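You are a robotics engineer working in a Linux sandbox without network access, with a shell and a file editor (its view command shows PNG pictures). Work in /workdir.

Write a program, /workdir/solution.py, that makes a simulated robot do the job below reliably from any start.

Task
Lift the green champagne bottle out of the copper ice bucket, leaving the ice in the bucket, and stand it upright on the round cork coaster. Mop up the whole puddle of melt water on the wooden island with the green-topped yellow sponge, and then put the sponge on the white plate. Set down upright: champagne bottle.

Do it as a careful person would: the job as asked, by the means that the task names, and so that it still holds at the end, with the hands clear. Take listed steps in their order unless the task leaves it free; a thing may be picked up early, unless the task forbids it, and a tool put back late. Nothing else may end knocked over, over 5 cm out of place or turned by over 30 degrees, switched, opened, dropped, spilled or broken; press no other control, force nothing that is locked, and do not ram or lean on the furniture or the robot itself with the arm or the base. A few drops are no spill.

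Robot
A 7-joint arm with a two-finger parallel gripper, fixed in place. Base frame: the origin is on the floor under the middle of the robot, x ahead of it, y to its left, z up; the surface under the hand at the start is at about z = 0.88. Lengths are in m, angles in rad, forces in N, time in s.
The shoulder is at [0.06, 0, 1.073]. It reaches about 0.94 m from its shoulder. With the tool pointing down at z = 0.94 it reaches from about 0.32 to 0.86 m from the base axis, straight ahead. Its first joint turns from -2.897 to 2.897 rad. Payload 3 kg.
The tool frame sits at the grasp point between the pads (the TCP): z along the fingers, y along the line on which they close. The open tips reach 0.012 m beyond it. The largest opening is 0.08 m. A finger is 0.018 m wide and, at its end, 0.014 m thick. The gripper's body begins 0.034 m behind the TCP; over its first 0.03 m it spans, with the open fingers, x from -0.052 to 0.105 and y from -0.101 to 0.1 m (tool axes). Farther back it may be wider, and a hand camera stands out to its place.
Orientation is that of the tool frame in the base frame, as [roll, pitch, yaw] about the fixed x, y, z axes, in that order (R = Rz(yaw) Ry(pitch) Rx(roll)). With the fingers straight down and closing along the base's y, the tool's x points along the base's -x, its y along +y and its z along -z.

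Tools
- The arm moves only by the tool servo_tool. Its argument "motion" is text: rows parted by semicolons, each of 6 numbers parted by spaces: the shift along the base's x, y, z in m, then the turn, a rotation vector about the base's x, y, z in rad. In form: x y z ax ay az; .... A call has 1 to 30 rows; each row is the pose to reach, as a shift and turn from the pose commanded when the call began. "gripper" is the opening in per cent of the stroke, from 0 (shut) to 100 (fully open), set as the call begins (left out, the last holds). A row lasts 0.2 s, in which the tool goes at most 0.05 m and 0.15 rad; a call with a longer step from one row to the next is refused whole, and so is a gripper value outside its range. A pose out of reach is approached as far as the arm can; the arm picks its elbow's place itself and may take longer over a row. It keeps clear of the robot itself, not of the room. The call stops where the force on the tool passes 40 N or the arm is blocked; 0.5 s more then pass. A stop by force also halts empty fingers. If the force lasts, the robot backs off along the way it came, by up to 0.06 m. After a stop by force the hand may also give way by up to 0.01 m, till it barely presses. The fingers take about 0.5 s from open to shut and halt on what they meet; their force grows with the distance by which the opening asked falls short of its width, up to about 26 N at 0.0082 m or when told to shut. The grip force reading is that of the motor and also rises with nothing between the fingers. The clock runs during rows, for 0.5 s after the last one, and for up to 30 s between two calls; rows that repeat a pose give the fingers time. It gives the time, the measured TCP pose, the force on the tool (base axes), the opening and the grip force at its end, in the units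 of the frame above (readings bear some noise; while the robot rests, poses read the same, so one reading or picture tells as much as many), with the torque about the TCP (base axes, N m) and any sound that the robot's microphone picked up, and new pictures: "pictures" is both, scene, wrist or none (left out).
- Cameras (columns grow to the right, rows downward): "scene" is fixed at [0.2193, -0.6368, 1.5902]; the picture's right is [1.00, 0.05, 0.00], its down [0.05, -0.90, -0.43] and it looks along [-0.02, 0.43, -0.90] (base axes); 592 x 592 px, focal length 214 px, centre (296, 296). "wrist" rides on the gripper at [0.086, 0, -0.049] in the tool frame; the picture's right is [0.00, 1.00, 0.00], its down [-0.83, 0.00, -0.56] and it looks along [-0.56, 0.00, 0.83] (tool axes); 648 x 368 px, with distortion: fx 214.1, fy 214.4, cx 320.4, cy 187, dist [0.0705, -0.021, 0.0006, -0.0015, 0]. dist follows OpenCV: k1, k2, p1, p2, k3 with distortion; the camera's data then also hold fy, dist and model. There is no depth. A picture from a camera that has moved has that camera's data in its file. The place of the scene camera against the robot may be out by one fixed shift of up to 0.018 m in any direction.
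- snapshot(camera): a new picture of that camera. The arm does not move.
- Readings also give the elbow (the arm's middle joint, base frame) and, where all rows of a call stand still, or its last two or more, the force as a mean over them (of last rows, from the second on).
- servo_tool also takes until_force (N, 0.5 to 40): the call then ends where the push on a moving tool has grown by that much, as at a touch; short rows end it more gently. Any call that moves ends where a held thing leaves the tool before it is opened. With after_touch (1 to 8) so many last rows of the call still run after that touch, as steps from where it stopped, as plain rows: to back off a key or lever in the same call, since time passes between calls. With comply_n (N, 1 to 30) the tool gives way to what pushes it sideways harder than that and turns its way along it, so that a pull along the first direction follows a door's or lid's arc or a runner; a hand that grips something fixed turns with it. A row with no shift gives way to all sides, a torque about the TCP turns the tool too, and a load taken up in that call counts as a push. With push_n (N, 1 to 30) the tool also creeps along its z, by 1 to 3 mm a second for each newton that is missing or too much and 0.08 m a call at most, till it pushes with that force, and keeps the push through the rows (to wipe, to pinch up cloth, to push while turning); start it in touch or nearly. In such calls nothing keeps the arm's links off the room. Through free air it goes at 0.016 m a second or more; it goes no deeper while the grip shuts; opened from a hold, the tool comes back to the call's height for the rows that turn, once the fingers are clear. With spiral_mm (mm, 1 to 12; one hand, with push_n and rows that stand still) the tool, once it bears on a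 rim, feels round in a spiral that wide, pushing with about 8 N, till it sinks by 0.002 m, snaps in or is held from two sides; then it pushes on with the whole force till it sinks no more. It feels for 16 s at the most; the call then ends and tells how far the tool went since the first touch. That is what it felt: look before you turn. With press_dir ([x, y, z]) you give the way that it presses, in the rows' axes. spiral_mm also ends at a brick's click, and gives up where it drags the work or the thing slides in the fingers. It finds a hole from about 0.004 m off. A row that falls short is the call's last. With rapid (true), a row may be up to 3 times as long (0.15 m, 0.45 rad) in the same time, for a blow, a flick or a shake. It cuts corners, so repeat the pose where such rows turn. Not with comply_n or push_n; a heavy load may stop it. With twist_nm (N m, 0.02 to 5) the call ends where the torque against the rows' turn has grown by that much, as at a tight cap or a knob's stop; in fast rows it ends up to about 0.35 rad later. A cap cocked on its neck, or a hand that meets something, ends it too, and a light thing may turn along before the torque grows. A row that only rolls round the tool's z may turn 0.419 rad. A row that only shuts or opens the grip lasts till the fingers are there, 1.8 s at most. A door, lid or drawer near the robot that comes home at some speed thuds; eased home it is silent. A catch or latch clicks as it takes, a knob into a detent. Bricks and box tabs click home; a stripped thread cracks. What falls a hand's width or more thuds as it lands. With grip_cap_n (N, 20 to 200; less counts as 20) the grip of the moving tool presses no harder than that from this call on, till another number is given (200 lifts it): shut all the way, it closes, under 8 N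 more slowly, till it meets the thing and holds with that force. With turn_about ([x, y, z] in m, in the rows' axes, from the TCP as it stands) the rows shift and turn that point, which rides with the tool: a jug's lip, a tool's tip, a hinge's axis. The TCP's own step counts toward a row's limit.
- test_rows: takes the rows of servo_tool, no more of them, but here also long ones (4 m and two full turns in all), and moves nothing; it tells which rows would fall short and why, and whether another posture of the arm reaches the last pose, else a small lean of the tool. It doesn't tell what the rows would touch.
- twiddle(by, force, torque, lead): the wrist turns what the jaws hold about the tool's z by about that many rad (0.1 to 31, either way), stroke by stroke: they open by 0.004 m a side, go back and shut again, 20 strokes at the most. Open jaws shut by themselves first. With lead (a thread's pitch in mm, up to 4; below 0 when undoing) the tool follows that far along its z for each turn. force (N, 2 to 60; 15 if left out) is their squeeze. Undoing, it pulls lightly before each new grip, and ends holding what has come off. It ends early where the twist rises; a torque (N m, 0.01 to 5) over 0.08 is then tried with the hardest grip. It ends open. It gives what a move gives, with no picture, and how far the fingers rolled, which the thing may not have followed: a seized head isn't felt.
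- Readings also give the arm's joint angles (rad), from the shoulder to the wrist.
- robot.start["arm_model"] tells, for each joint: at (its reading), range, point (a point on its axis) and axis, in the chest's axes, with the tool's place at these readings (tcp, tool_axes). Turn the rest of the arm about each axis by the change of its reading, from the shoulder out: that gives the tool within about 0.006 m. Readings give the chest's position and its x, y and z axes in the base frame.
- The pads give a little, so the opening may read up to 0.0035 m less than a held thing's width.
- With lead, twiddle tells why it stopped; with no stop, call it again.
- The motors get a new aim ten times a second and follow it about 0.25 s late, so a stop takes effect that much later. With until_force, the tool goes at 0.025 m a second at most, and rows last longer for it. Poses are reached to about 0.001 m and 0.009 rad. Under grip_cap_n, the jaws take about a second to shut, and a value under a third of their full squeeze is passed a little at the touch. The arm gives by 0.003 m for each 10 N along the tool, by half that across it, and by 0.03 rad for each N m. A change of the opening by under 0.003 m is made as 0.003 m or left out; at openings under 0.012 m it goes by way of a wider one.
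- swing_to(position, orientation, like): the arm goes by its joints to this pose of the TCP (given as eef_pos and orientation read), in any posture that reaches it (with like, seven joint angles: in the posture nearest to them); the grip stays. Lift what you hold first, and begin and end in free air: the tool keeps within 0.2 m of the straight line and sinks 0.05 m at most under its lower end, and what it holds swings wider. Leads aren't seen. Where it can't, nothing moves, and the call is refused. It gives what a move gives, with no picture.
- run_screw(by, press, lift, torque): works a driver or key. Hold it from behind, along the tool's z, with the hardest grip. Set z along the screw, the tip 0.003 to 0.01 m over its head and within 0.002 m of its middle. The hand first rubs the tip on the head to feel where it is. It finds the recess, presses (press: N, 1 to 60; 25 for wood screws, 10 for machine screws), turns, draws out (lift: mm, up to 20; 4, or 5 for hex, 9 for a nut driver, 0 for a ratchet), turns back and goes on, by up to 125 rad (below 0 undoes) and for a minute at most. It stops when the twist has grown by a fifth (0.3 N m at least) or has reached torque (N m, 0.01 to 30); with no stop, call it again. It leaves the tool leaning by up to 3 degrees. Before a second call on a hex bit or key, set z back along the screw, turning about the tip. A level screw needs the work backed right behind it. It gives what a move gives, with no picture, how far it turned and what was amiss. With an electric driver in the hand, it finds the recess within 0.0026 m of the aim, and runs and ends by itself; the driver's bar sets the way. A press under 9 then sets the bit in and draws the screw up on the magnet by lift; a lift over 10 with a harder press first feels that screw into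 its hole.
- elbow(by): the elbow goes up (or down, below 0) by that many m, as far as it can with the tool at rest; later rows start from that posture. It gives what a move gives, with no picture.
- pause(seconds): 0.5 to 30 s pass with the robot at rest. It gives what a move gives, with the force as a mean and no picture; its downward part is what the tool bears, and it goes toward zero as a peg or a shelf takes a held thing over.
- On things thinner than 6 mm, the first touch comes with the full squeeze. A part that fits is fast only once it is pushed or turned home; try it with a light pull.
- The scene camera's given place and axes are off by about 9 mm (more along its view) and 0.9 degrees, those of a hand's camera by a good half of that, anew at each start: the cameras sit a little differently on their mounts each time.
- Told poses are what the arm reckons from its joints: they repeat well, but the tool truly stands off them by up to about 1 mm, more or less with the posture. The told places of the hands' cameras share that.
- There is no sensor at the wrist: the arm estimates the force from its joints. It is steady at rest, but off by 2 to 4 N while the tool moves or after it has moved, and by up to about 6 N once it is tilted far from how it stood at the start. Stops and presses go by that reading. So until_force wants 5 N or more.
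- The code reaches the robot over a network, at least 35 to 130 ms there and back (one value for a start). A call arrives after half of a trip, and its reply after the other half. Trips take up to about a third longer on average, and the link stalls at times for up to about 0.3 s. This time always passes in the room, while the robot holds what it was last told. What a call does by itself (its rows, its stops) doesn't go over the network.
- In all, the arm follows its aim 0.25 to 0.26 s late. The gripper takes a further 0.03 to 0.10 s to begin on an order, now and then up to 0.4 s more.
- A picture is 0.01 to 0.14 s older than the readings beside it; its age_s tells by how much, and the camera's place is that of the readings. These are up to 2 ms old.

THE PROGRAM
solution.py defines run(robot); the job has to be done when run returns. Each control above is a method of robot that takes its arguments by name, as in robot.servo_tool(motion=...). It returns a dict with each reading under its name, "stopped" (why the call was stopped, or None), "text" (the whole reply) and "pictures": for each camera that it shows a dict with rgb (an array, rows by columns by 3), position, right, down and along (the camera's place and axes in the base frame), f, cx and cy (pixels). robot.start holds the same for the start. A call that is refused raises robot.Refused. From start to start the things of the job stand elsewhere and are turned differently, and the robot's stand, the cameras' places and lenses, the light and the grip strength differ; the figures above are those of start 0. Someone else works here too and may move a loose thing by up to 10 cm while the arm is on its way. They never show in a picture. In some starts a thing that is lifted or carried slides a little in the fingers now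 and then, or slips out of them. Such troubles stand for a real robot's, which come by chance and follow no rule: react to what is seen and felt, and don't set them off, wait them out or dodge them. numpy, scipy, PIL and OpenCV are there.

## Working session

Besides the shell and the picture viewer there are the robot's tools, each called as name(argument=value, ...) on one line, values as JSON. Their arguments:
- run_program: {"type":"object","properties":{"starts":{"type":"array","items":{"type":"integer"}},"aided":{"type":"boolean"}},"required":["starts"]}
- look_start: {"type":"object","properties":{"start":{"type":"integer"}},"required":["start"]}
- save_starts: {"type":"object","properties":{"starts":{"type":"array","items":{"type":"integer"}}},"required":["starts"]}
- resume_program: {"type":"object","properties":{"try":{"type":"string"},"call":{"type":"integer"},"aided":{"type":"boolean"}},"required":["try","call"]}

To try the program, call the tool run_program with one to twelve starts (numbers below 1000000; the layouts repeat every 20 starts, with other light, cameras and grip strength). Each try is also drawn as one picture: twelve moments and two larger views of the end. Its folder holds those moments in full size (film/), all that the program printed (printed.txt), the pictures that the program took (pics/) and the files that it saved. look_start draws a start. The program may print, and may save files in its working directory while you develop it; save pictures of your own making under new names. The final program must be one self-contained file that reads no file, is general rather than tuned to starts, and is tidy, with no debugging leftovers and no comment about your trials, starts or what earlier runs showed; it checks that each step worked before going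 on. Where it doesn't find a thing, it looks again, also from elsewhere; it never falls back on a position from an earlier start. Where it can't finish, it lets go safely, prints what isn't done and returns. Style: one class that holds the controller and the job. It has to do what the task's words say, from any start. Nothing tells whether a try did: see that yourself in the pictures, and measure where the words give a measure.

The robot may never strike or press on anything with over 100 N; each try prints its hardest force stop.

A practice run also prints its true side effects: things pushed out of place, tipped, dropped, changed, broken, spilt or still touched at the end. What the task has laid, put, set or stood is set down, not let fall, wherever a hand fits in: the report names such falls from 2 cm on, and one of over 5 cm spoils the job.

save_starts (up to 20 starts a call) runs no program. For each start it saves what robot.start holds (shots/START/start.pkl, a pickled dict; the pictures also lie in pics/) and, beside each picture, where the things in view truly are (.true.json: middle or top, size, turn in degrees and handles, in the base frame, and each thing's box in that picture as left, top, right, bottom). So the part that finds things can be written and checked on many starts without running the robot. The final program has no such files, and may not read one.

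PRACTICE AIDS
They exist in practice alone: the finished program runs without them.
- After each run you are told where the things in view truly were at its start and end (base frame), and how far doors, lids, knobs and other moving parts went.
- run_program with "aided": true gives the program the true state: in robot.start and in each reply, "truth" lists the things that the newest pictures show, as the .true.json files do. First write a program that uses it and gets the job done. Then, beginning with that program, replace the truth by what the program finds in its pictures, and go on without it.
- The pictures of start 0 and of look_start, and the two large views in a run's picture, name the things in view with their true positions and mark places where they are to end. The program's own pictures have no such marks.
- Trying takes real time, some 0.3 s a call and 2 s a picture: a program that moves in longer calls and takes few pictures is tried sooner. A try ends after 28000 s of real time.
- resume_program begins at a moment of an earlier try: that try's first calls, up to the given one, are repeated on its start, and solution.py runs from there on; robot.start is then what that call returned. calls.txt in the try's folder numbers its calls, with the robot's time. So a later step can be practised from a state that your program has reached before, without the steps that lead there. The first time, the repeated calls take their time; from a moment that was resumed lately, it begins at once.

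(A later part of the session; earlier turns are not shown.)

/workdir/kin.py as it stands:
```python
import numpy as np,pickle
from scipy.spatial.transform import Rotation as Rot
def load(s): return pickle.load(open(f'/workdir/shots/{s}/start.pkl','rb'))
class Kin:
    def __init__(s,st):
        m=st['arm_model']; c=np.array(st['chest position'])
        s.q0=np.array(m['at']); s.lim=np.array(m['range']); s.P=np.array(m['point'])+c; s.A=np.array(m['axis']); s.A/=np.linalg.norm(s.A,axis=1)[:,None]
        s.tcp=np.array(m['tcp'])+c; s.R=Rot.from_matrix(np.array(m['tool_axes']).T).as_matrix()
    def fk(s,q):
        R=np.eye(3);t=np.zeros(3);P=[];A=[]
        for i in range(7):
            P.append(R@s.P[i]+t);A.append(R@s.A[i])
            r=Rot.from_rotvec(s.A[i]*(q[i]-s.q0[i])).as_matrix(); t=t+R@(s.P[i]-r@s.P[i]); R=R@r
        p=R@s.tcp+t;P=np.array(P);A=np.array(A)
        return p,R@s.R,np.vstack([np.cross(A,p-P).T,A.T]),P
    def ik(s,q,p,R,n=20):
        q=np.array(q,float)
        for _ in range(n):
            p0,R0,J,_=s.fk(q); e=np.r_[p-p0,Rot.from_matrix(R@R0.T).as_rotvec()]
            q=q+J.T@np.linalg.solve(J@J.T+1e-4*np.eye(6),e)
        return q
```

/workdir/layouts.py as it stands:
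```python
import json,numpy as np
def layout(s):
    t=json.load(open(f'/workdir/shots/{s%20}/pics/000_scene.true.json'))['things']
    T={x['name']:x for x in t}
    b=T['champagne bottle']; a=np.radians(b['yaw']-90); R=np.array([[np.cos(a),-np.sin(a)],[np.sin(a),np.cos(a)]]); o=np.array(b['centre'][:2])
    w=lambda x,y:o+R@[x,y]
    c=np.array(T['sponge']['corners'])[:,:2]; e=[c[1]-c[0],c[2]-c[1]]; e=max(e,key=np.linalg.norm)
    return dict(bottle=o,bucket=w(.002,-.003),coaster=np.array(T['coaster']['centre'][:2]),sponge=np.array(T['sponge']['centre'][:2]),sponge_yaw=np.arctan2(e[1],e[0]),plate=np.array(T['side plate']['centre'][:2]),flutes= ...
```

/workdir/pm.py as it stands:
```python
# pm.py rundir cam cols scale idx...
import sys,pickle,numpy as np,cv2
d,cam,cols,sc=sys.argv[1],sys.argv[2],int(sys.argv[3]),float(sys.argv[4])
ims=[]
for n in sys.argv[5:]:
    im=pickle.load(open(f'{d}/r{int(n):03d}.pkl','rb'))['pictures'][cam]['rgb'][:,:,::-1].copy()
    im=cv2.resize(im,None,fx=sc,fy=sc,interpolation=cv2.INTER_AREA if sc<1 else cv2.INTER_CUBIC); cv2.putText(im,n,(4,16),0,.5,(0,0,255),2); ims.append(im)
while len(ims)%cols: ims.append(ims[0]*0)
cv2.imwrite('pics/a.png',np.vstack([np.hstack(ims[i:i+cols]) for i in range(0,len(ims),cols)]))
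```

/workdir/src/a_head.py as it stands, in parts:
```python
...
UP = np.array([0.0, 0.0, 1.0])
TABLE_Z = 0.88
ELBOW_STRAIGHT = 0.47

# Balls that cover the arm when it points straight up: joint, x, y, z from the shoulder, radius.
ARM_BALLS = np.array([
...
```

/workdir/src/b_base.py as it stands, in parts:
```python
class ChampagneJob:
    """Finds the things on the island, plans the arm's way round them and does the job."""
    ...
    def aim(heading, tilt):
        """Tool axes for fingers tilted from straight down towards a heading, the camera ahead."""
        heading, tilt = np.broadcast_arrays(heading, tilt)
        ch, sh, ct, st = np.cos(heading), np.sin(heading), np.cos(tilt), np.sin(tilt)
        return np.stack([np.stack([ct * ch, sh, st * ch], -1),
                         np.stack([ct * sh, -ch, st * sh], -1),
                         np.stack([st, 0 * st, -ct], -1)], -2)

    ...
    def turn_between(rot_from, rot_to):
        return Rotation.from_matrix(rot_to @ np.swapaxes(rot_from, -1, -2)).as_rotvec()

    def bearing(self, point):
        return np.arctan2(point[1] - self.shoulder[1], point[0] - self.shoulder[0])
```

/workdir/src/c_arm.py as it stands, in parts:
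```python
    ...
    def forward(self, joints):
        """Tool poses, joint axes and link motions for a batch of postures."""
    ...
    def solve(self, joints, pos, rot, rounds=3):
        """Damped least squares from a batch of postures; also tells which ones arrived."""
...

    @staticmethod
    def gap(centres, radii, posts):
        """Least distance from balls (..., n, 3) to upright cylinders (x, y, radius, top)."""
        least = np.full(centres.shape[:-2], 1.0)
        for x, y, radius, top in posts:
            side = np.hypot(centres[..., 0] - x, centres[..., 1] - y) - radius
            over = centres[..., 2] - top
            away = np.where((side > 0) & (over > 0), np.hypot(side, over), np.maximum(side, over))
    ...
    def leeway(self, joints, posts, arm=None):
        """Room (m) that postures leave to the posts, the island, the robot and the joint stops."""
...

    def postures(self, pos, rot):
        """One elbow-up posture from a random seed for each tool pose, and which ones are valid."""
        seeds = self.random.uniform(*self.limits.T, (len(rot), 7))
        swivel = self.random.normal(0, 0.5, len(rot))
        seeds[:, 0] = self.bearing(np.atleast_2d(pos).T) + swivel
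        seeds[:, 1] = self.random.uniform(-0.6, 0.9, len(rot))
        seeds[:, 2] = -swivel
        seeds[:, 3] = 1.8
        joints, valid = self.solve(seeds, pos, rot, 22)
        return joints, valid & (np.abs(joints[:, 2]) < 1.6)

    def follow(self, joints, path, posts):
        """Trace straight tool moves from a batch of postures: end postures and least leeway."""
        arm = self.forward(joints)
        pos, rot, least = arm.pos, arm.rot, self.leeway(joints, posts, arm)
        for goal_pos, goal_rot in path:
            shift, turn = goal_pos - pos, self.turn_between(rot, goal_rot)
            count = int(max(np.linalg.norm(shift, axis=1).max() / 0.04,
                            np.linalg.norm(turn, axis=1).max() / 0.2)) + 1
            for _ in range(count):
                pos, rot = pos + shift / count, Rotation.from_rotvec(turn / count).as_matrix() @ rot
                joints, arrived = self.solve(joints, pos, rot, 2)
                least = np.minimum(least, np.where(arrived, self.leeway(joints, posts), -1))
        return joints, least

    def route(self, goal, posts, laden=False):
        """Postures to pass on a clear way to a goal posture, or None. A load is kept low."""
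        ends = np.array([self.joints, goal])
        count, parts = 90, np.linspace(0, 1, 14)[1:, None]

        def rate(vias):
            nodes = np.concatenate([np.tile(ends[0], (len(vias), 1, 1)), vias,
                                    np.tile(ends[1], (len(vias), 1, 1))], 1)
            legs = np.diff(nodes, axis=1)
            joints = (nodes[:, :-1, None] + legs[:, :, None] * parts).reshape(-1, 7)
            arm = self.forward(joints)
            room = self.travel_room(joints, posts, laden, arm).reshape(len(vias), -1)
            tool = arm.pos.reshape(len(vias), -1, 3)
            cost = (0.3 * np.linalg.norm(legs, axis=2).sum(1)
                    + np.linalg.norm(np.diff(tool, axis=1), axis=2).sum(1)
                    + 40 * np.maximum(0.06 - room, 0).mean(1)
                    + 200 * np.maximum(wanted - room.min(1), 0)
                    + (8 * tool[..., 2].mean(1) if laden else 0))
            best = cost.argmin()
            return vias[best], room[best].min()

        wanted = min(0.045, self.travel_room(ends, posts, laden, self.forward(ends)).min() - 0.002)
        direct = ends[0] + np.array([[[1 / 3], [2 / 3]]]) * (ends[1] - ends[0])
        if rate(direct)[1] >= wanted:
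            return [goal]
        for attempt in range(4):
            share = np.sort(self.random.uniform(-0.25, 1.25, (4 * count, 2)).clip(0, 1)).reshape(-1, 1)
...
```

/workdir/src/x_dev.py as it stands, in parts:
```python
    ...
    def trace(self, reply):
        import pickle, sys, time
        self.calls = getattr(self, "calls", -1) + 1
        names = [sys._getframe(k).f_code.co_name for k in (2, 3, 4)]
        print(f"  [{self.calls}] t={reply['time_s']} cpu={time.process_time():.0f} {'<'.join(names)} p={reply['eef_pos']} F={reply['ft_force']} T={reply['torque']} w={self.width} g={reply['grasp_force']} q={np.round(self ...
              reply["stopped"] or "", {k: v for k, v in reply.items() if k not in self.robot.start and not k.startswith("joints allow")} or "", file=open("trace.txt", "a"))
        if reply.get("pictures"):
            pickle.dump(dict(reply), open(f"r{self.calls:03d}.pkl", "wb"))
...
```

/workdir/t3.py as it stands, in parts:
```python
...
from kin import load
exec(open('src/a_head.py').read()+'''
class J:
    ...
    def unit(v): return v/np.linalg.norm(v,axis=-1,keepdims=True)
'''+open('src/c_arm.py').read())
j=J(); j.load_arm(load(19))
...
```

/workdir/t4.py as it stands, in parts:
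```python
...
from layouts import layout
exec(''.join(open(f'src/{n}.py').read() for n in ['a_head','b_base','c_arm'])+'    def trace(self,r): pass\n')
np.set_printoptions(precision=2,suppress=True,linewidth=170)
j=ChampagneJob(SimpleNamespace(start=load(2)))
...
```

View /workdir/pics/a.png

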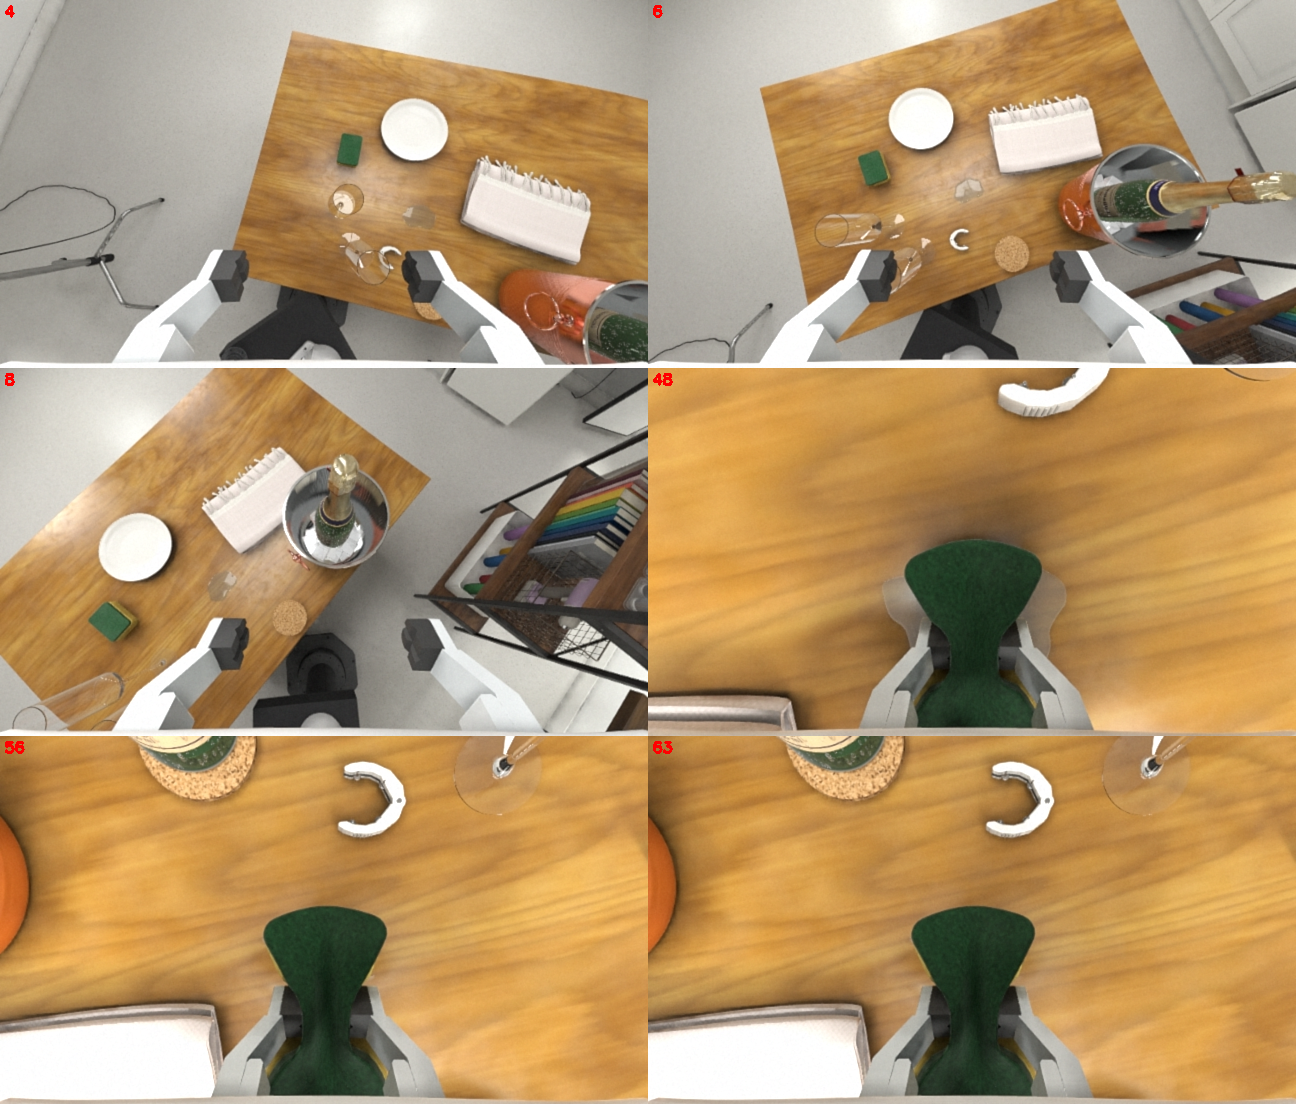

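View /workdir/pics/b.png

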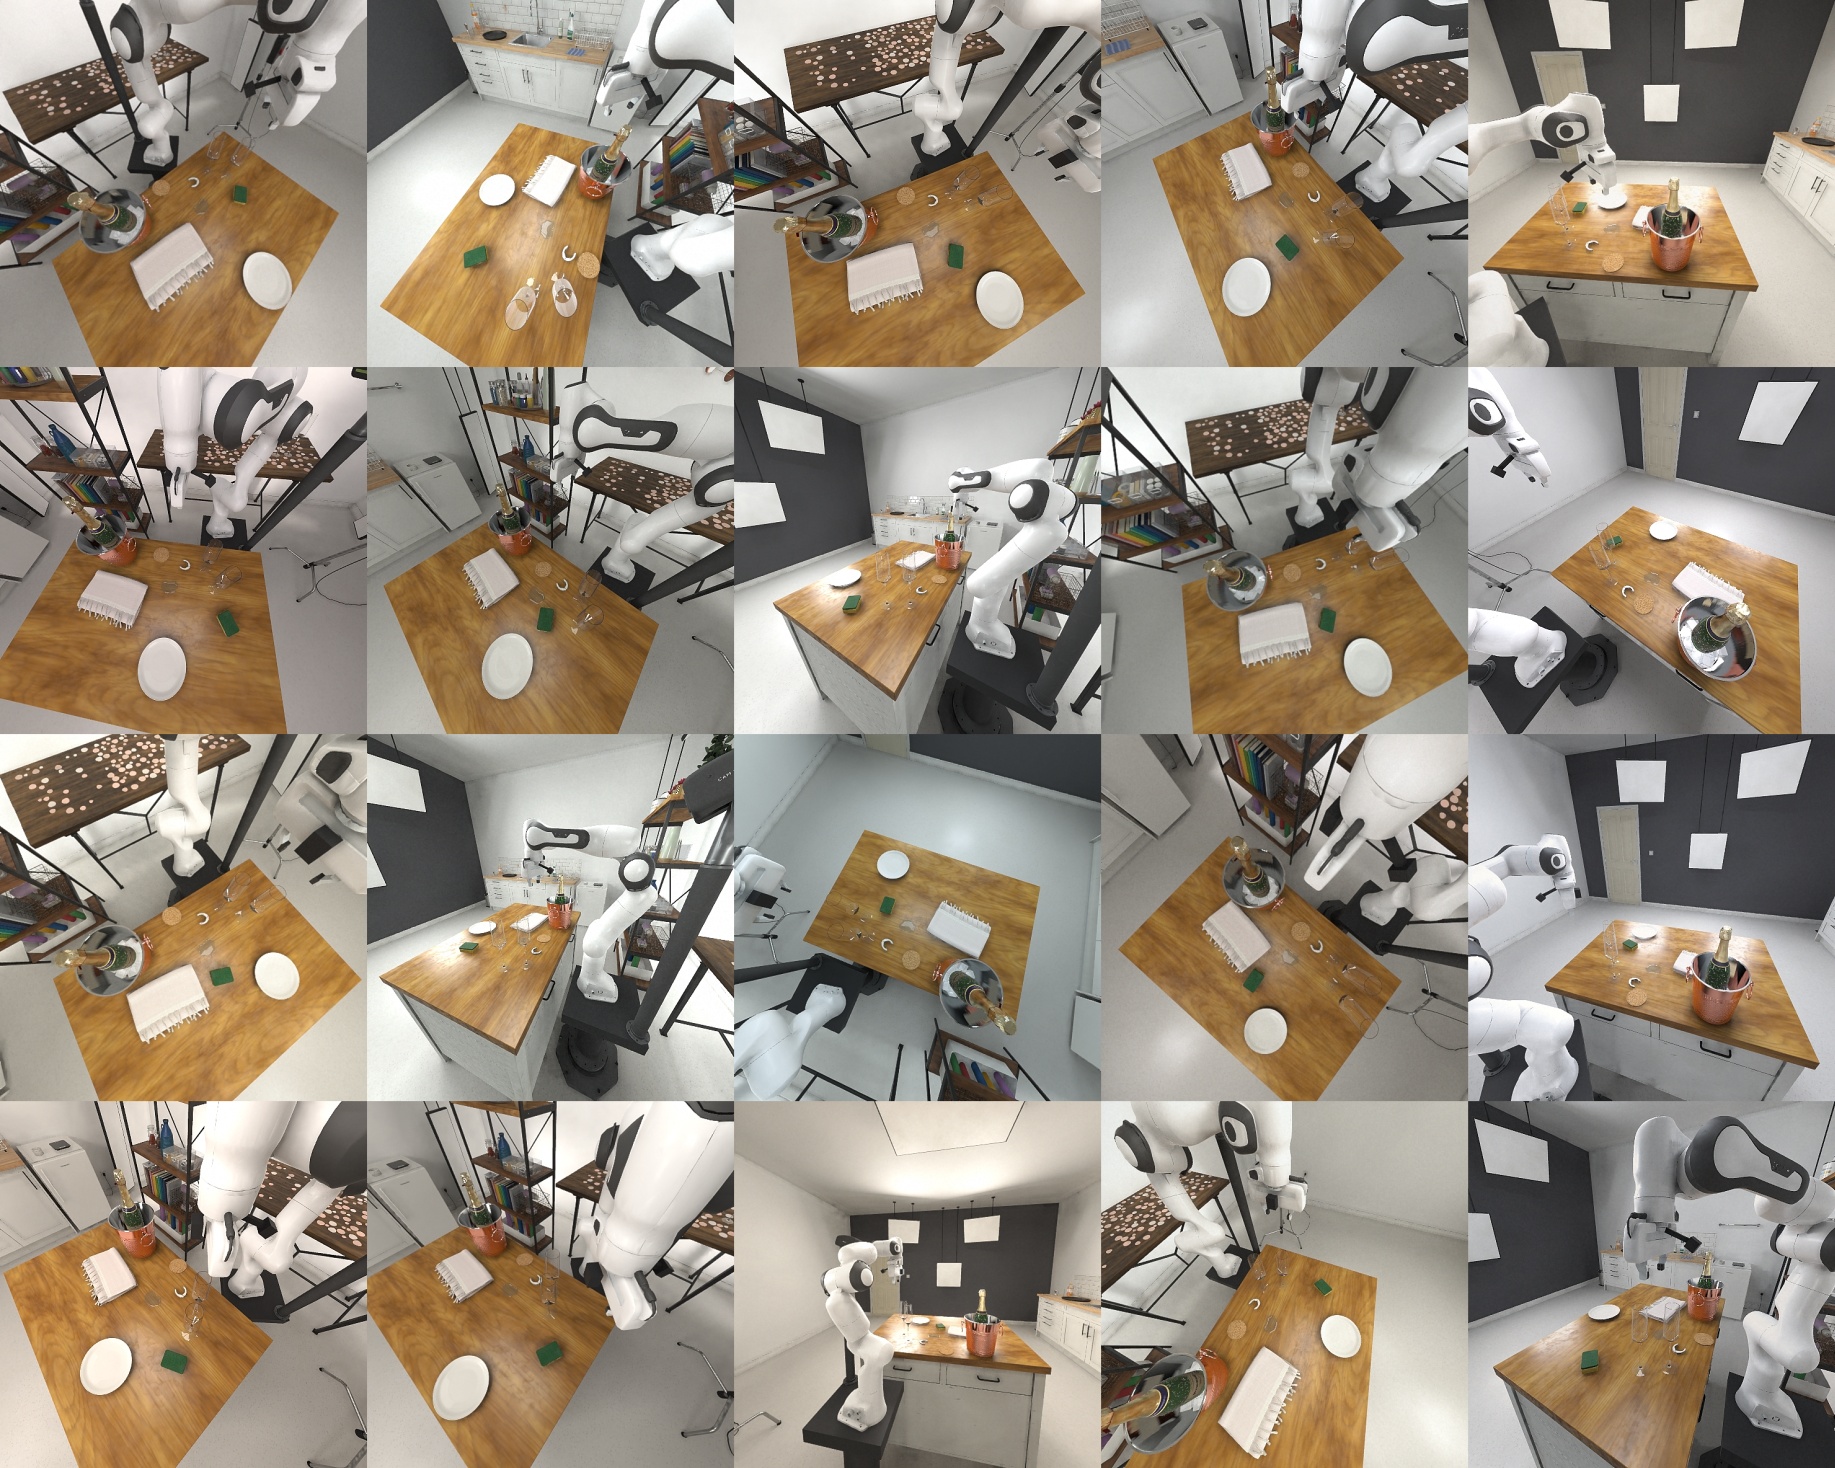

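```bash
cd /workdir; python - <<'E'
import pickle,cv2,numpy as np
ims=[]
for n in (0,45,50,56,63,73):
    p=pickle.load(open(f'runs/004_start4/r{n:03d}.pkl','rb'))['pictures']['scene']
    from layouts import layout
    L=layout(4); d=np.r_[L['puddle'],.88]-p['position']; u=p['cx']+p['f']*(d@p['right'])/(d@p['along']); v=p['cy']+p['f']*(d@p['down'])/(d@p['along'])
    u,v=int(u),int(v); ims.append(cv2.resize(p['rgb'][v-25:v+25,u-40:u+40,::-1],None,fx=5,fy=5,interpolation=cv2.INTER_CUBIC))
cv2.imwrite('pics/a.png',np.vstack([np.hstack(ims[:3]),np.hstack(ims[3:])]))
E
cat runs/004_start4/calls.txt | sed -n 44,75p | cut -c1-150
```

```text
44 74.8 s swing_to
45 75.7 s servo_tool
46 77.1 s servo_tool
47 79.0 s servo_tool
48 79.8 s servo_tool
49 81.4 s servo_tool
50 82.3 s servo_tool
51 84.9 s servo_tool
52 86.5 s servo_tool
53 88.8 s servo_tool
54 89.6 s servo_tool
55 91.3 s servo_tool
56 92.2 s servo_tool
57 94.8 s servo_tool
58 96.6 s servo_tool
59 98.8 s servo_tool
60 100.9 s servo_tool
61 103.1 s servo_tool
62 104.7 s servo_tool
63 105.5 s servo_tool
64 108.3 s swing_to
65 110.1 s swing_to
66 113.6 s swing_to
67 114.4 s servo_tool
68 115.9 s servo_tool
69 118.0 s servo_tool
70 118.8 s servo_tool
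71 120.9 s servo_tool
72 122.5 s servo_tool
73 123.3 s servo_tool
```

View /workdir/pics/a.png

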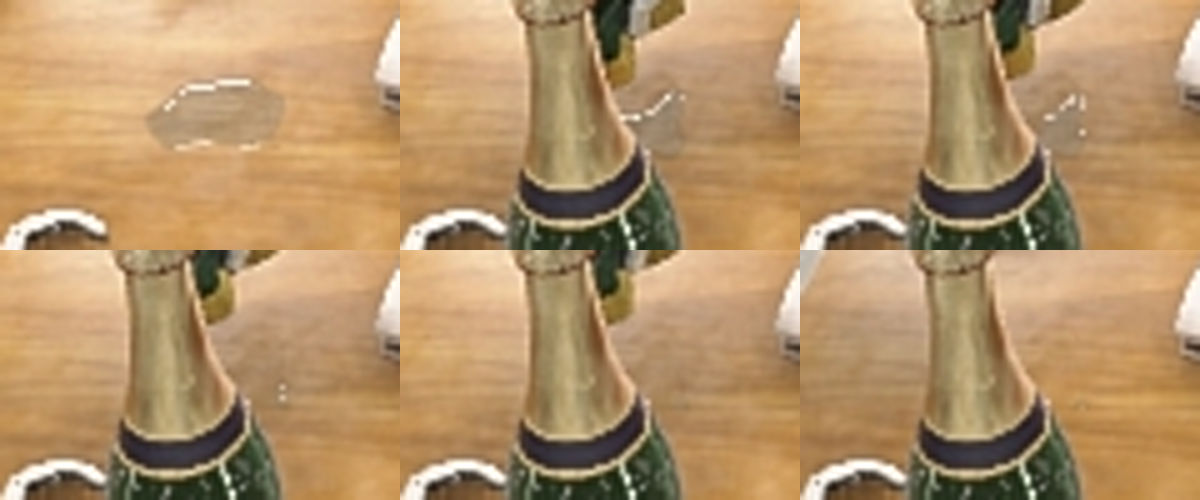

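```bash
cd /workdir; cat > t5.py <<'E'
import time,sys
from kin import load
from layouts import layout
exec(''.join(open(f'src/{n}.py').read() for n in ['a_head','b_base','c_arm'])+'    def trace(self,r): pass\n')
np.set_printoptions(precision=3,suppress=True,linewidth=190)
for s in range(int(sys.argv[1]),int(sys.argv[2])):
    j=ChampagneJob(SimpleNamespace(start=load(s))); L=layout(s); t0=time.time()
    a=np.arctan2(L['R'][1,0],L['R'][0,0]); wrap=lambda x:(x+np.pi)%(2*np.pi)-np.pi
    posts=[(*f,.04,1.166) for f in L['flutes']]+[(*L['bucket'],.114,1.105),(*L['bucket'],.135,1.075)]
    hold=lambda b,r:b+.224*UP+.016*r[...,2]
    n=600; head=j.random.uniform(-np.pi,np.pi,n); rot=j.aim(head,np.pi/2); g=np.r_[L['bottle'],.97]
    q,ok=j.postures(hold(g,rot),rot); ok&=j.leeway(q,posts)>.01; q,head,rot=q[ok],head[ok],rot[ok]
    pre,l0=j.follow(q,[(hold(g,rot)-.09*rot[:,:,2]+.03*UP,rot)],posts)
    up,l1=j.follow(q,[(hold(g,rot)+.17*UP,rot)],posts); l=np.minimum(l0,l1)
    i=np.repeat(np.argsort(-l)[:80],9); c=np.r_[L['coaster'],.886]
    h2=head[i]+j.random.uniform(-1.6,1.6,len(i))+j.bearing(c)-j.bearing(g); r2=j.aim(h2,np.pi/2)
    e,l2=j.follow(up[i],[(hold(np.r_[c[:2],1.14],r2),r2),(hold(c,r2),r2)],posts)
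    e2,l3=j.follow(e,[(hold(c,r2)-.04*r2[:,:,2],r2),(hold(c,r2)-.04*r2[:,:,2]+.17*UP,r2)],posts)
    ll=np.min([l[i],l2,l3],0); k=(ll-.003*np.abs(h2-head[i])).argmax()
    out='%2d bottle %.3f (%.3f) head %.2f %.2f t%.1f'%(s,ll[k],l.max(),wrap(head[i[k]]-a),wrap(h2[k]-a),time.time()-t0)
    posts+=[(*c[:2],.045,1.076),(*c[:2],.026,1.211)]
    def best(p,head,tilt,posts):
        rot=j.aim(head,tilt); q,ok=j.postures(p,rot)
        if not ok.any(): return -1
        return j.follow(q[ok],[(p+.07*UP,rot[ok])],posts)[1].max()
    T=(-.3,0,.2,.35,.5,.65)
    A=[best(np.r_[L['sponge'],.902],L['sponge_yaw']+np.pi*j.random.integers(0,2,120),t,posts) for t in T]
    B=[best(np.r_[L['puddle'],.902],j.random.uniform(-np.pi,np.pi,300),t,[(x,y,r+.03,z) for x,y,r,z in posts]) for t in T]
    p=np.r_[L['plate'],.91]; h=j.bearing(p); p[:2]-=.02*np.array([np.cos(h),np.sin(h)])
    C=[best(p,j.random.uniform(-np.pi,np.pi,400),t,posts) for t in T]
    f=lambda A:' '.join('%3d'%max(-99,x*1000) for x in A)
    print(out,'| grasp',f(A),'| wipe',f(B),'| plate',f(C),flush=True)
E
python t5.py 0 10 > /tmp/a.txt & python t5.py 10 20 > /tmp/b.txt; wait; cat /tmp/a.txt /tmp/b.txt
```

```text
 0 bottle 0.018 (0.033) head 0.12 0.29 t1.8 | grasp  -8 -49 -14 -10   8  29 | wipe  34 -11  15  44  58  59 | plate -99 -99 -99 -99   8  -1
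 1 bottle 0.024 (0.033) head 0.75 2.21 t1.7 | grasp -99 -99 -99 -13  21   9 | wipe  57  23  47  61  76  75 | plate -99 -99 -99  13  30  32
 2 bottle 0.033 (0.033) head 0.23 0.23 t1.8 | grasp  29  20  34  20 -27 -18 | wipe  18 -20   2  26  23  25 | plate -99 -99 -99 -99 -25  -8
 3 bottle 0.033 (0.033) head -1.28 -1.25 t1.4 | grasp -10 -21 -15  -6  14  41 | wipe  22  -8   8  28  37  38 | plate -19 -99 -99  -3   1   7
 4 bottle 0.033 (0.033) head 0.06 0.22 t1.6 | grasp  14   2  23  -7 -66 -63 | wipe  22 -16   7  30  37  37 | plate  29  16  27  17  34  35
 5 bottle 0.033 (0.033) head -1.28 -1.27 t1.9 | grasp  24  -3  15  27  36  37 | wipe  16  -8   3  21  29  29 | plate -99 -99 -99   1  24  28
 6 bottle 0.033 (0.033) head -0.34 -0.36 t1.4 | grasp -22 -19 -23 -20 -26 -19 | wipe   5 -22  -5  13  10  21 | plate  35  23  23  23  34  24
 7 bottle 0.022 (0.033) head -2.34 -2.82 t1.6 | grasp  19  16  14  20  24  26 | wipe  30 -19  13  34  49  51 | plate  13 -99   3   4  10   8
 8 bottle 0.033 (0.033) head -1.12 -1.15 t1.4 | grasp  50  52  64  43  23  32 | wipe  18 -16   1  19  23  36 | plate -23 -99 -99  13  23  25
 9 bottle 0.033 (0.033) head -0.10 -0.10 t1.4 | grasp  30  12  26  32  37  43 | wipe   5 -21  -6   0   6  11 | plate -99 -99 -99 -99 -19   1
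10 bottle 0.033 (0.033) head 0.16 0.12 t1.5 | grasp  59  45  57  59  50  37 | wipe  23 -15   6  30  34  39 | plate  12  -9  -5  -3  12  22
11 bottle 0.033 (0.033) head -2.34 -2.62 t1.5 | grasp  -5  18   6   1  -2   1 | wipe   8 -26  -7   1   7  13 | plate  -7 -99 -99  -8   0  -3
12 bottle 0.033 (0.033) head -1.21 -1.17 t1.8 | grasp -25 -46 -12  -6 -22 -35 | wipe   4 -14   0   9  16  19 | plate -99 -99 -99 -99 -23  22
13 bottle 0.033 (0.033) head 0.07 0.07 t2.0 | grasp  19 -99 -12 -43 -47   8 | wipe   0 -27 -12   2   3  -2 | plate -99 -99 -99 -99 -12  14
14 bottle 0.033 (0.033) head 0.58 0.54 t1.6 | grasp  44  11  35  42  49  63 | wipe  12 -22   2  10   5   2 | plate -99 -99 -99 -99 -37 -24
15 bottle 0.033 (0.033) head 0.06 0.18 t1.7 | grasp  -7 -15 -10  -6   6  11 | wipe  27 -18  12  36  48  55 | plate  27  -4  22  21  19  23
16 bottle 0.033 (0.033) head -0.35 -0.11 t1.4 | grasp  57  39  53  59  65  45 | wipe  27 -13  12  34  44  51 | plate -99 -99 -99 -66 -25   0
17 bottle 0.033 (0.033) head -0.26 -0.25 t1.8 | grasp  48 -99 -26   9  26  43 | wipe  14 -14   3  21  31  23 | plate -99 -99 -99 -56 -18  14
18 bottle 0.033 (0.033) head -0.47 -0.48 t1.9 | grasp  26  29  29  22  10   0 | wipe   8 -14   0  16  26  29 | plate -99 -99 -99 -99 -10  12
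19 bottle 0.030 (0.033) head -2.38 -3.00 t1.6 | grasp  43  41  30  35  18  19 | wipe  35 -20  13  41  53  59 | plate -99 -99 -99  -8 -13 -10
```

```bash
cd /workdir; python - <<'E'
import re
s=open('src/c_arm.py').read()
a=s.index('    def postures(self'); b=s.index('    def route(self')
new='''    def follow(self, joints, path, posts):
        """Trace straight tool moves from a batch of postures and give their least leeway."""
        joints = np.array(joints, ndmin=2)
        arm = self.forward(joints)
        pos, rot, least = arm.pos, arm.rot, self.leeway(joints, posts, arm)
        for goal_pos, goal_rot in path:
            shift, turn = goal_pos - pos, self.turn_between(rot, goal_rot)
            count = int(max(np.linalg.norm(shift, axis=1).max() / 0.04,
                            np.linalg.norm(turn, axis=1).max() / 0.2)) + 1
            for _ in range(count):
                pos, rot = pos + shift / count, Rotation.from_rotvec(turn / count).as_matrix() @ rot
                alive = least > -1
                if alive.any():
                    joints[alive], arrived = self.solve(joints[alive], pos[alive], rot[alive], 2)
                    room = np.where(arrived, self.leeway(joints[alive], posts), -1)
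                    least[alive] = np.minimum(least[alive], room)
        return least

    def plan(self, path_of, ranges, posts, price=lambda *choice: 0):
        """Evolve the free choices of a tool path, and the posture to enter it in, for most leeway.

        path_of(*choice) lists the poses (position, axes) that are joined by straight moves, and
        price(*choice) is the leeway that a choice has to gain to be worth it.
        """
        low, high = np.array(ranges, float).T
        choices = self.random.uniform(low, high, (700, len(low)))
        swivel = self.random.normal(0, 0.6, len(choices))
        joints = self.random.uniform(*self.limits.T, (len(choices), 7))
        joints[:, 0] = self.bearing(path_of(*choices.T)[0][0].T) + swivel
        joints[:, 1] = self.random.uniform(-0.6, 0.9, len(choices))
        joints[:, 2], joints[:, 3] = -swivel, 1.8
        joints[:60] = self.joints
        best = SimpleNamespace(room=-1, worth=-1)
        for spread, rounds in ((1, 22), (1, 8), (0.6, 8), (0.4, 6), (0.2, 6), (0, 6)):
            joints, valid = self.solve(joints, *path_of(*choices.T)[0], rounds)
            valid &= np.abs(joints[:, 2]) < 1.9
            if not valid.any():
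                break
            joints, choices = joints[valid], choices[valid]
            room = self.follow(joints, path_of(*choices.T)[1:], posts)
            worth = np.minimum(room, AMPLE + 0.1 * (room - AMPLE)) - price(*choices.T)
            order = np.argsort(0.0012 * np.abs(joints - self.joints).sum(1) - worth)[:25]
            top = order[0]
            best = SimpleNamespace(room=room[top], worth=worth[top], joints=joints[top],
                                   choice=choices[top], path=path_of(*choices[top]))
            order = np.resize(order, 130)
            change = spread * (np.arange(len(order)) >= 5)[:, None]
            joints = joints[order] + change * self.random.normal(0, 0.25, (len(order), 7))
            step = np.minimum(0.25 * (high - low), 0.3) * self.random.normal(0, 1, choices[order].shape)
            choices = np.clip(choices[order] + change * step, low, high)
        return best

'''
s=s[:a]+new+s[b:]
open('src/c_arm.py','w').write(s)
s=open('src/a_head.py').read().replace("ELBOW_STRAIGHT = 0.47\n","ELBOW_STRAIGHT = 0.47\nAMPLE = 0.04\n")
open('src/a_head.py','w').write(s)
s=open('src/b_base.py').read()
a=s.index('    @staticmethod\n    def aim'); b=s.index('    @staticmethod\n    def turn_between')
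s=s[:a]+'''    @staticmethod
    def aim(heading, tilt, roll=0):
        """Tool axes for fingers tilted from straight down towards a heading, the camera ahead."""
        angles = np.stack(np.broadcast_arrays(tilt, np.pi + roll, heading), -1)
        return Rotation.from_euler("yxz", angles).as_matrix()

'''+s[b:]
open('src/b_base.py','w').write(s)
E
cat > t6.py <<'E'
import time,sys
from kin import load
from layouts import layout
exec(''.join(open(f'src/{n}.py').read() for n in ['a_head','b_base','c_arm'])+'    def trace(self,r): pass\n')
np.set_printoptions(precision=3,suppress=True,linewidth=190)
h,t=.7,.4; ch,sh,ct,st=np.cos(h),np.sin(h),np.cos(t),np.sin(t)
assert np.allclose(ChampagneJob.aim(h,t),[[ct*ch,sh,st*ch],[ct*sh,-ch,st*sh],[st,0,-ct]])
for s in range(int(sys.argv[1]),int(sys.argv[2])):
    j=ChampagneJob(SimpleNamespace(start=load(s))); L=layout(s); t0=time.time()
    posts=[(*f,.036,1.166) for f in L['flutes']]+[(*L['bucket'],.114,1.105),(*L['bucket'],.135,1.075)]
    c=np.r_[L['coaster'],.886]
    posts+=[(*c[:2],.045,1.076),(*c[:2],.024,1.211)]
    T=(-.3,0,.2,.4,.55,.7); sp=np.r_[L['sponge'],.902]; pu=np.r_[L['puddle'],.902]; pl=np.r_[L['plate'],.912]
    A=[];B=[];C=[]
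    for t in T:
        def grasp(flip,skew,roll):
            r=j.aim(L['sponge_yaw']+np.pi*(flip>0)+skew,t,roll); return [(sp+.06*UP,r),(sp,r)]
        def wipe(h):
            r=j.aim(h,t); a=j.aim(h,0); return [(pu+.05*UP,r)]+[(pu+a[...,0]*u*.02+a[...,1]*v*.03,r) for u,v in((1,1),(1,-1),(-1,-1),(-1,1))]
        def plate(h,dt,roll,dx,dy):
            r=j.aim(h,t+dt,roll); p=pl+np.stack([dx,dy,0*dx],-1)@j.aim(j.bearing(pl),0).T; return [(p+.04*UP,r),(p,r)]
        A.append(j.plan(grasp,[(-1,1),(-.1,.1),(-.15,.15)],posts).room)
        B.append(j.plan(wipe,[(-4,4)],posts).room)
        C.append(j.plan(plate,[(-4,4),(-.2,.2),(-.25,.25),(-.035,0),(-.02,.02)],posts).room)
    f=lambda A:' '.join('%3d'%max(-99,x*1000) for x in A)
    print('%2d'%s,'| grasp',f(A),'| wipe',f(B),'| plate',f(C),'| all %3d'%(1000*np.min([A,B,C],0).max()),'%.0fs'%(time.time()-t0),flush=True)
E
export OMP_NUM_THREADS=1; python t6.py 0 10 > /tmp/a.txt & python t6.py 10 20 > /tmp/b.txt; wait; cat /tmp/a.txt /tmp/b.txt
```

```text
 0 | grasp  -3 -23   5   1  26  40 | wipe  47   8  28  60  69  71 | plate   6 -99  -4  16  17   9 | all  17 10s
 1 | grasp -14 -99 -99  30  25  22 | wipe  67  35  54  74  82  71 | plate  44 -99  38  44  44  45 | all  30 9s
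 2 | grasp  43  30  43  25  -6  14 | wipe  32  -9  16  38  42  30 | plate  12 -99 -12  21  24  22 | all  21 12s
 3 | grasp   8  -9  -9  20  42  54 | wipe  29  -2  16  38  45  50 | plate  34  33  26  36  34  36 | all  36 12s
 4 | grasp  36  15  29  20 -49 -33 | wipe  37  -2  21  41  42  40 | plate  40  39  40  41  40  43 | all  36 11s
 5 | grasp  46   7  29  40  42  43 | wipe  24   0  15  36  41  38 | plate  36  -1  29  39  39  40 | all  39 12s
 6 | grasp   7  -5   0   4  14  10 | wipe  12 -17   1  15  19  22 | plate  47  48  47  48  50  48 | all  14 11s
 7 | grasp  38  36  37  40  42  44 | wipe  37   3  21  48  58  62 | plate  24  19  19  23  22  24 | all  24 10s
 8 | grasp  51  56  65  40  30  40 | wipe  19  -9   6  29  34  38 | plate  34  26  30  36  34  39 | all  38 10s
 9 | grasp  46  33  41  50  56  61 | wipe  15 -14   5   9  13  11 | plate   9 -99  -4  17  12  28 | all  12 10s
10 | grasp  44  55  60  62  64  63 | wipe  37  -4  20  42  46  40 | plate  30  25  29  30  30  30 | all  30 11s
11 | grasp  18  23  25  12   5  27 | wipe  11 -16   1   7  10  12 | plate   6  -1   9  11  17  21 | all  12 11s
12 | grasp   3 -13  -2  12  14 -21 | wipe  18  -9   8  25  29  20 | plate  31 -99 -99  32  35  39 | all  14 12s
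13 | grasp  26 -99  25  16  15  24 | wipe   7 -23   0   8  12   6 | plate  19 -99 -99  25  23  23 | all  12 12s
14 | grasp  57  38  46  63  69  69 | wipe  22 -16  12  23  24  33 | plate  -1 -99 -11 -15  20  34 | all  33 12s
15 | grasp  16   5  12  19  25  20 | wipe  40  -2  21  55  59  55 | plate  40  40  41  40  43  42 | all  25 11s
16 | grasp  74  40  58  78  81  64 | wipe  38   1  21  50  58  60 | plate  16 -99   6  28  33  40 | all  40 10s
17 | grasp  59  45  23  29  47  57 | wipe  33   2  20  43  45  42 | plate  28 -23   7  27  30  33 | all  33 10s
18 | grasp  36  34  37  36  37  37 | wipe  19  -9   7  28  37  37 | plate  29 -99 -99  33  34  30 | all  34 10s
19 | grasp  61  67  65  57  56  60 | wipe  48   1  27  58  63  70 | plate   5   5   3   1   6  21 | all  21 9s
```

```bash
cd /workdir; python - <<'E'
import pickle,json
r=pickle.load(open('runs/004_start4/r006.pkl','rb'))
for t in r['truth']: print(t)
print({k:v for k,v in r['pictures']['wrist'].items() if k!='rgb'})
r=pickle.load(open('runs/004_start4/r073.pkl','rb'))
for t in r['truth']: 
    if t['name']=='sponge': print(t)
E
python pm.py runs/015_start14 wrist 2 1 $(ls runs/015_start14/r*.pkl | sed 's/.*r0*\([0-9][0-9]*\).pkl/\1/' | sed -n '2,5p')
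```

```text
{'name': 'champagne bottle', 'centre': [0.679, -0.085, 1.12], 'size': [0.088, 0.088, 0.3], 'yaw': 135.0, 'tilt': 0, 'foot_top_z': [0.97, 1.27]}
{'name': 'coaster', 'centre': [0.455, 0.057, 0.883], 'size': [0.1, 0.1, 0.006], 'yaw': -7.0, 'tilt': 0, 'foot_top_z': [0.88, 0.886]}
{'name': 'sponge', 'centre': [0.497, 0.535, 0.896], 'corners': [[0.445, 0.523, 0.909], [0.488, 0.482, 0.883], [0.55, 0.548, 0.883], [0.506, 0.588, 0.897]], 'top_z': 0.912}
{'name': 'side plate', 'centre': [0.701, 0.485, 0.89], 'size': [0.2, 0.197, 0.02], 'yaw': 19.0, 'tilt': 0, 'foot_top_z': [0.88, 0.9]}
{'name': 'foil hood', 'centre': [0.682, -0.08, 1.273], 'size': [0.04, 0.048, 0.043], 'yaw': 135.0, 'tilt': 0, 'foot_top_z': [1.251, 1.294]}
{'name': 'champagne flute', 'centre': [0.344, 0.294, 1.023], 'size': [0.074, 0.074, 0.286], 'yaw': 135.0, 'tilt': 0, 'foot_top_z': [0.88, 1.166]}
{'name': 'champagne flute', 'centre': [0.371, 0.409, 1.023], 'size': [0.074, 0.074, 0.286], 'yaw': 135.0, 'tilt': 0, 'foot_top_z': [0.88, 1.166]}
{'position': array([0.4905, 0.2122, 1.5236]), 'right': array([ 0.4431, -0.8965,  0.0024]), 'down': array([-0.8861, -0.4385, -0.1506]), 'along': array([ 0.1361,  0.0645, -0.9886]), 'f': 214.1, 'cx': 320.4, 'cy': 187.0, 'fy': 214.4, 'dist': array([ 0.0705, -0.021 ,  0.0006, -0.0015,  0.    ]), 'model': 'radial', 'age_s': 0.121}
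{'name': 'sponge', 'centre': [0.685, 0.474, 0.903], 'corners': [[0.635, 0.453, 0.891], [0.686, 0.42, 0.916], [0.735, 0.495, 0.915], [0.685, 0.528, 0.915]], 'top_z': 0.919}
```

View /workdir/pics/a.png

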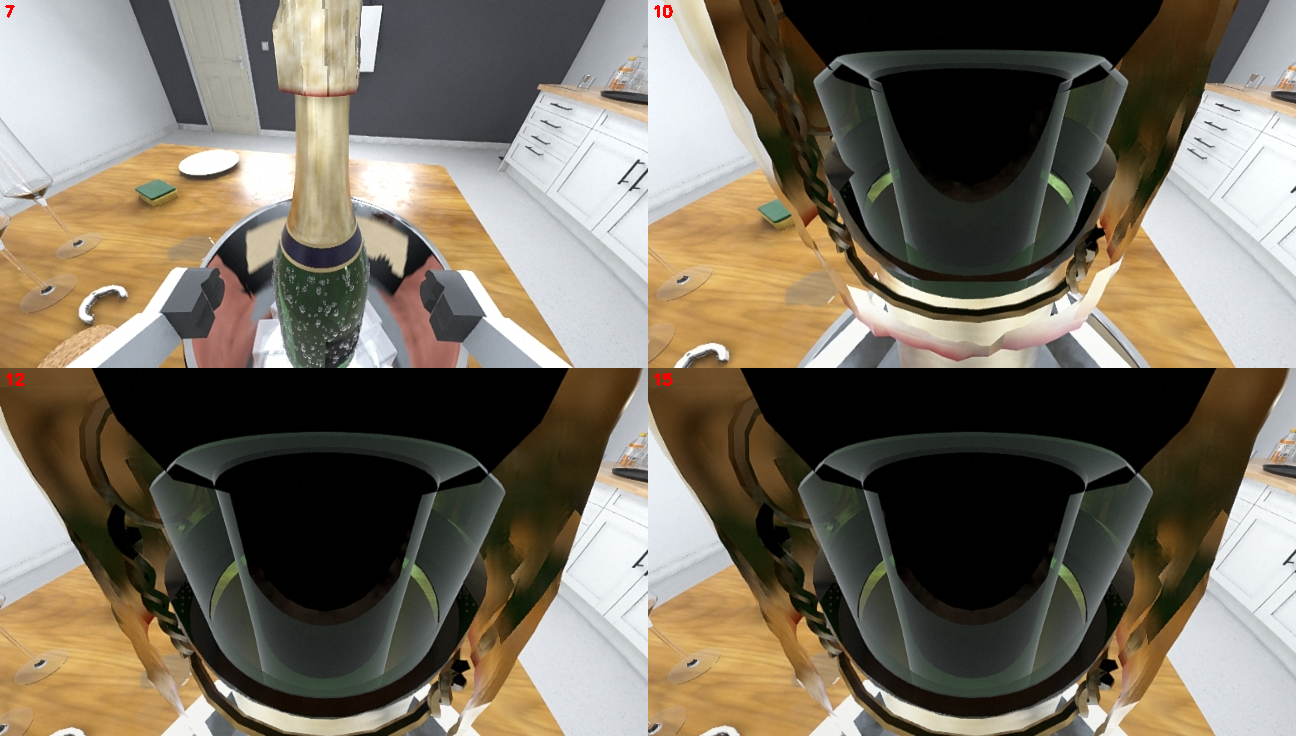

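```bash
cd /workdir; python - <<'E'
from kin import *
np.set_printoptions(precision=3,suppress=True,linewidth=190)
for s in range(20):
    st=load(s); p=st['pictures']['wrist']; R=Rot.from_euler('xyz',st['orientation']).as_matrix(); sc=st['pictures']['scene']
    print(s,R.T@(p['position']-st['eef_pos']),R.T@p['along'],p['f'],p['cx'],p['cy'],p['dist'],p['rgb'].shape,'|',sc['f'],sc['rgb'].shape,'dist' in sc, np.array(st['chest axes']).ravel()[[1,2,5]])
E
```

```text
0 [ 0.086  0.    -0.05 ] [-0.562 -0.001  0.827] 214.1 320.4 187.0 [ 0.07  -0.021  0.001 -0.002  0.   ] (368, 648, 3) | 213.8 (592, 592, 3) False [-0.  0.  0.]
1 [ 0.086  0.001 -0.05 ] [-0.563 -0.     0.827] 214.1 320.4 187.0 [ 0.07  -0.021  0.001 -0.002  0.   ] (368, 648, 3) | 215.0 (592, 592, 3) False [0. 0. 0.]
2 [ 0.086 -0.    -0.05 ] [-0.563  0.001  0.827] 214.1 320.4 187.0 [ 0.07  -0.021  0.001 -0.002  0.   ] (368, 648, 3) | 208.0 (592, 592, 3) False [0. 0. 0.]
3 [ 0.086  0.    -0.05 ] [-0.562  0.     0.827] 214.1 320.4 187.0 [ 0.07  -0.021  0.001 -0.002  0.   ] (368, 648, 3) | 220.1 (592, 592, 3) False [0. 0. 0.]
4 [ 0.086 -0.    -0.049] [-0.562 -0.     0.827] 214.1 320.4 187.0 [ 0.07  -0.021  0.001 -0.002  0.   ] (368, 648, 3) | 296.2 (592, 592, 3) False [0. 0. 0.]
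5 [ 0.086  0.    -0.05 ] [-0.563  0.001  0.827] 214.1 320.4 187.0 [ 0.07  -0.021  0.001 -0.002  0.   ] (368, 648, 3) | 198.7 (592, 592, 3) False [0. 0. 0.]
6 [ 0.087  0.    -0.05 ] [-0.562 -0.002  0.827] 214.1 320.4 187.0 [ 0.07  -0.021  0.001 -0.002  0.   ] (368, 648, 3) | 219.1 (592, 592, 3) False [0. 0. 0.]
7 [ 0.086  0.    -0.05 ] [-0.561 -0.001  0.827] 214.1 320.4 187.0 [ 0.07  -0.021  0.001 -0.002  0.   ] (368, 648, 3) | 241.0 (592, 592, 3) False [0. 0. 0.]
8 [ 0.086  0.    -0.05 ] [-0.562 -0.001  0.827] 214.1 320.4 187.0 [ 0.07  -0.021  0.001 -0.002  0.   ] (368, 648, 3) | 204.2 (592, 592, 3) False [0. 0. 0.]
9 [ 0.086  0.    -0.05 ] [-0.562 -0.001  0.827] 214.1 320.4 187.0 [ 0.07  -0.021  0.001 -0.002  0.   ] (368, 648, 3) | 234.7 (592, 592, 3) False [0. 0. 0.]
10 [ 0.086  0.    -0.05 ] [-0.563  0.002  0.826] 214.1 320.4 187.0 [ 0.07  -0.021  0.001 -0.002  0.   ] (368, 648, 3) | 222.5 (592, 592, 3) False [0. 0. 0.]
11 [ 0.086  0.    -0.05 ] [-0.562  0.     0.827] 214.1 320.4 187.0 [ 0.07  -0.021  0.001 -0.002  0.   ] (368, 648, 3) | 226.1 (592, 592, 3) False [0. 0. 0.]
12 [ 0.086  0.    -0.05 ] [-0.562 -0.     0.827] 214.1 320.4 187.0 [ 0.07  -0.021  0.001 -0.002  0.   ] (368, 648, 3) | 198.4 (592, 592, 3) False [0. 0. 0.]
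13 [ 0.086  0.    -0.05 ] [-0.563 -0.001  0.826] 214.1 320.4 187.0 [ 0.07  -0.021  0.001 -0.002  0.   ] (368, 648, 3) | 209.2 (592, 592, 3) False [0. 0. 0.]
14 [ 0.086  0.    -0.05 ] [-0.563 -0.001  0.827] 214.1 320.4 187.0 [ 0.07  -0.021  0.001 -0.002  0.   ] (368, 648, 3) | 284.1 (592, 592, 3) False [0. 0. 0.]
15 [ 0.086  0.    -0.05 ] [-0.563  0.     0.827] 214.1 320.4 187.0 [ 0.07  -0.021  0.001 -0.002  0.   ] (368, 648, 3) | 242.1 (592, 592, 3) False [0. 0. 0.]
16 [ 0.086 -0.    -0.05 ] [-0.563  0.001  0.826] 214.1 320.4 187.0 [ 0.07  -0.021  0.001 -0.002  0.   ] (368, 648, 3) | 249.8 (592, 592, 3) False [0. 0. 0.]
17 [ 0.086  0.    -0.05 ] [-0.563  0.001  0.827] 214.1 320.4 187.0 [ 0.07  -0.021  0.001 -0.002  0.   ] (368, 648, 3) | 245.7 (592, 592, 3) False [-0.  0.  0.]
18 [ 0.086  0.    -0.05 ] [-0.565  0.002  0.825] 214.1 320.4 187.0 [ 0.07  -0.021  0.001 -0.002  0.   ] (368, 648, 3) | 198.4 (592, 592, 3) False [0. 0. 0.]
19 [ 0.086  0.    -0.05 ] [-0.562  0.     0.827] 214.1 320.4 187.0 [ 0.07  -0.021  0.001 -0.002  0.   ] (368, 648, 3) | 270.6 (592, 592, 3) False [0. 0. 0.]
```

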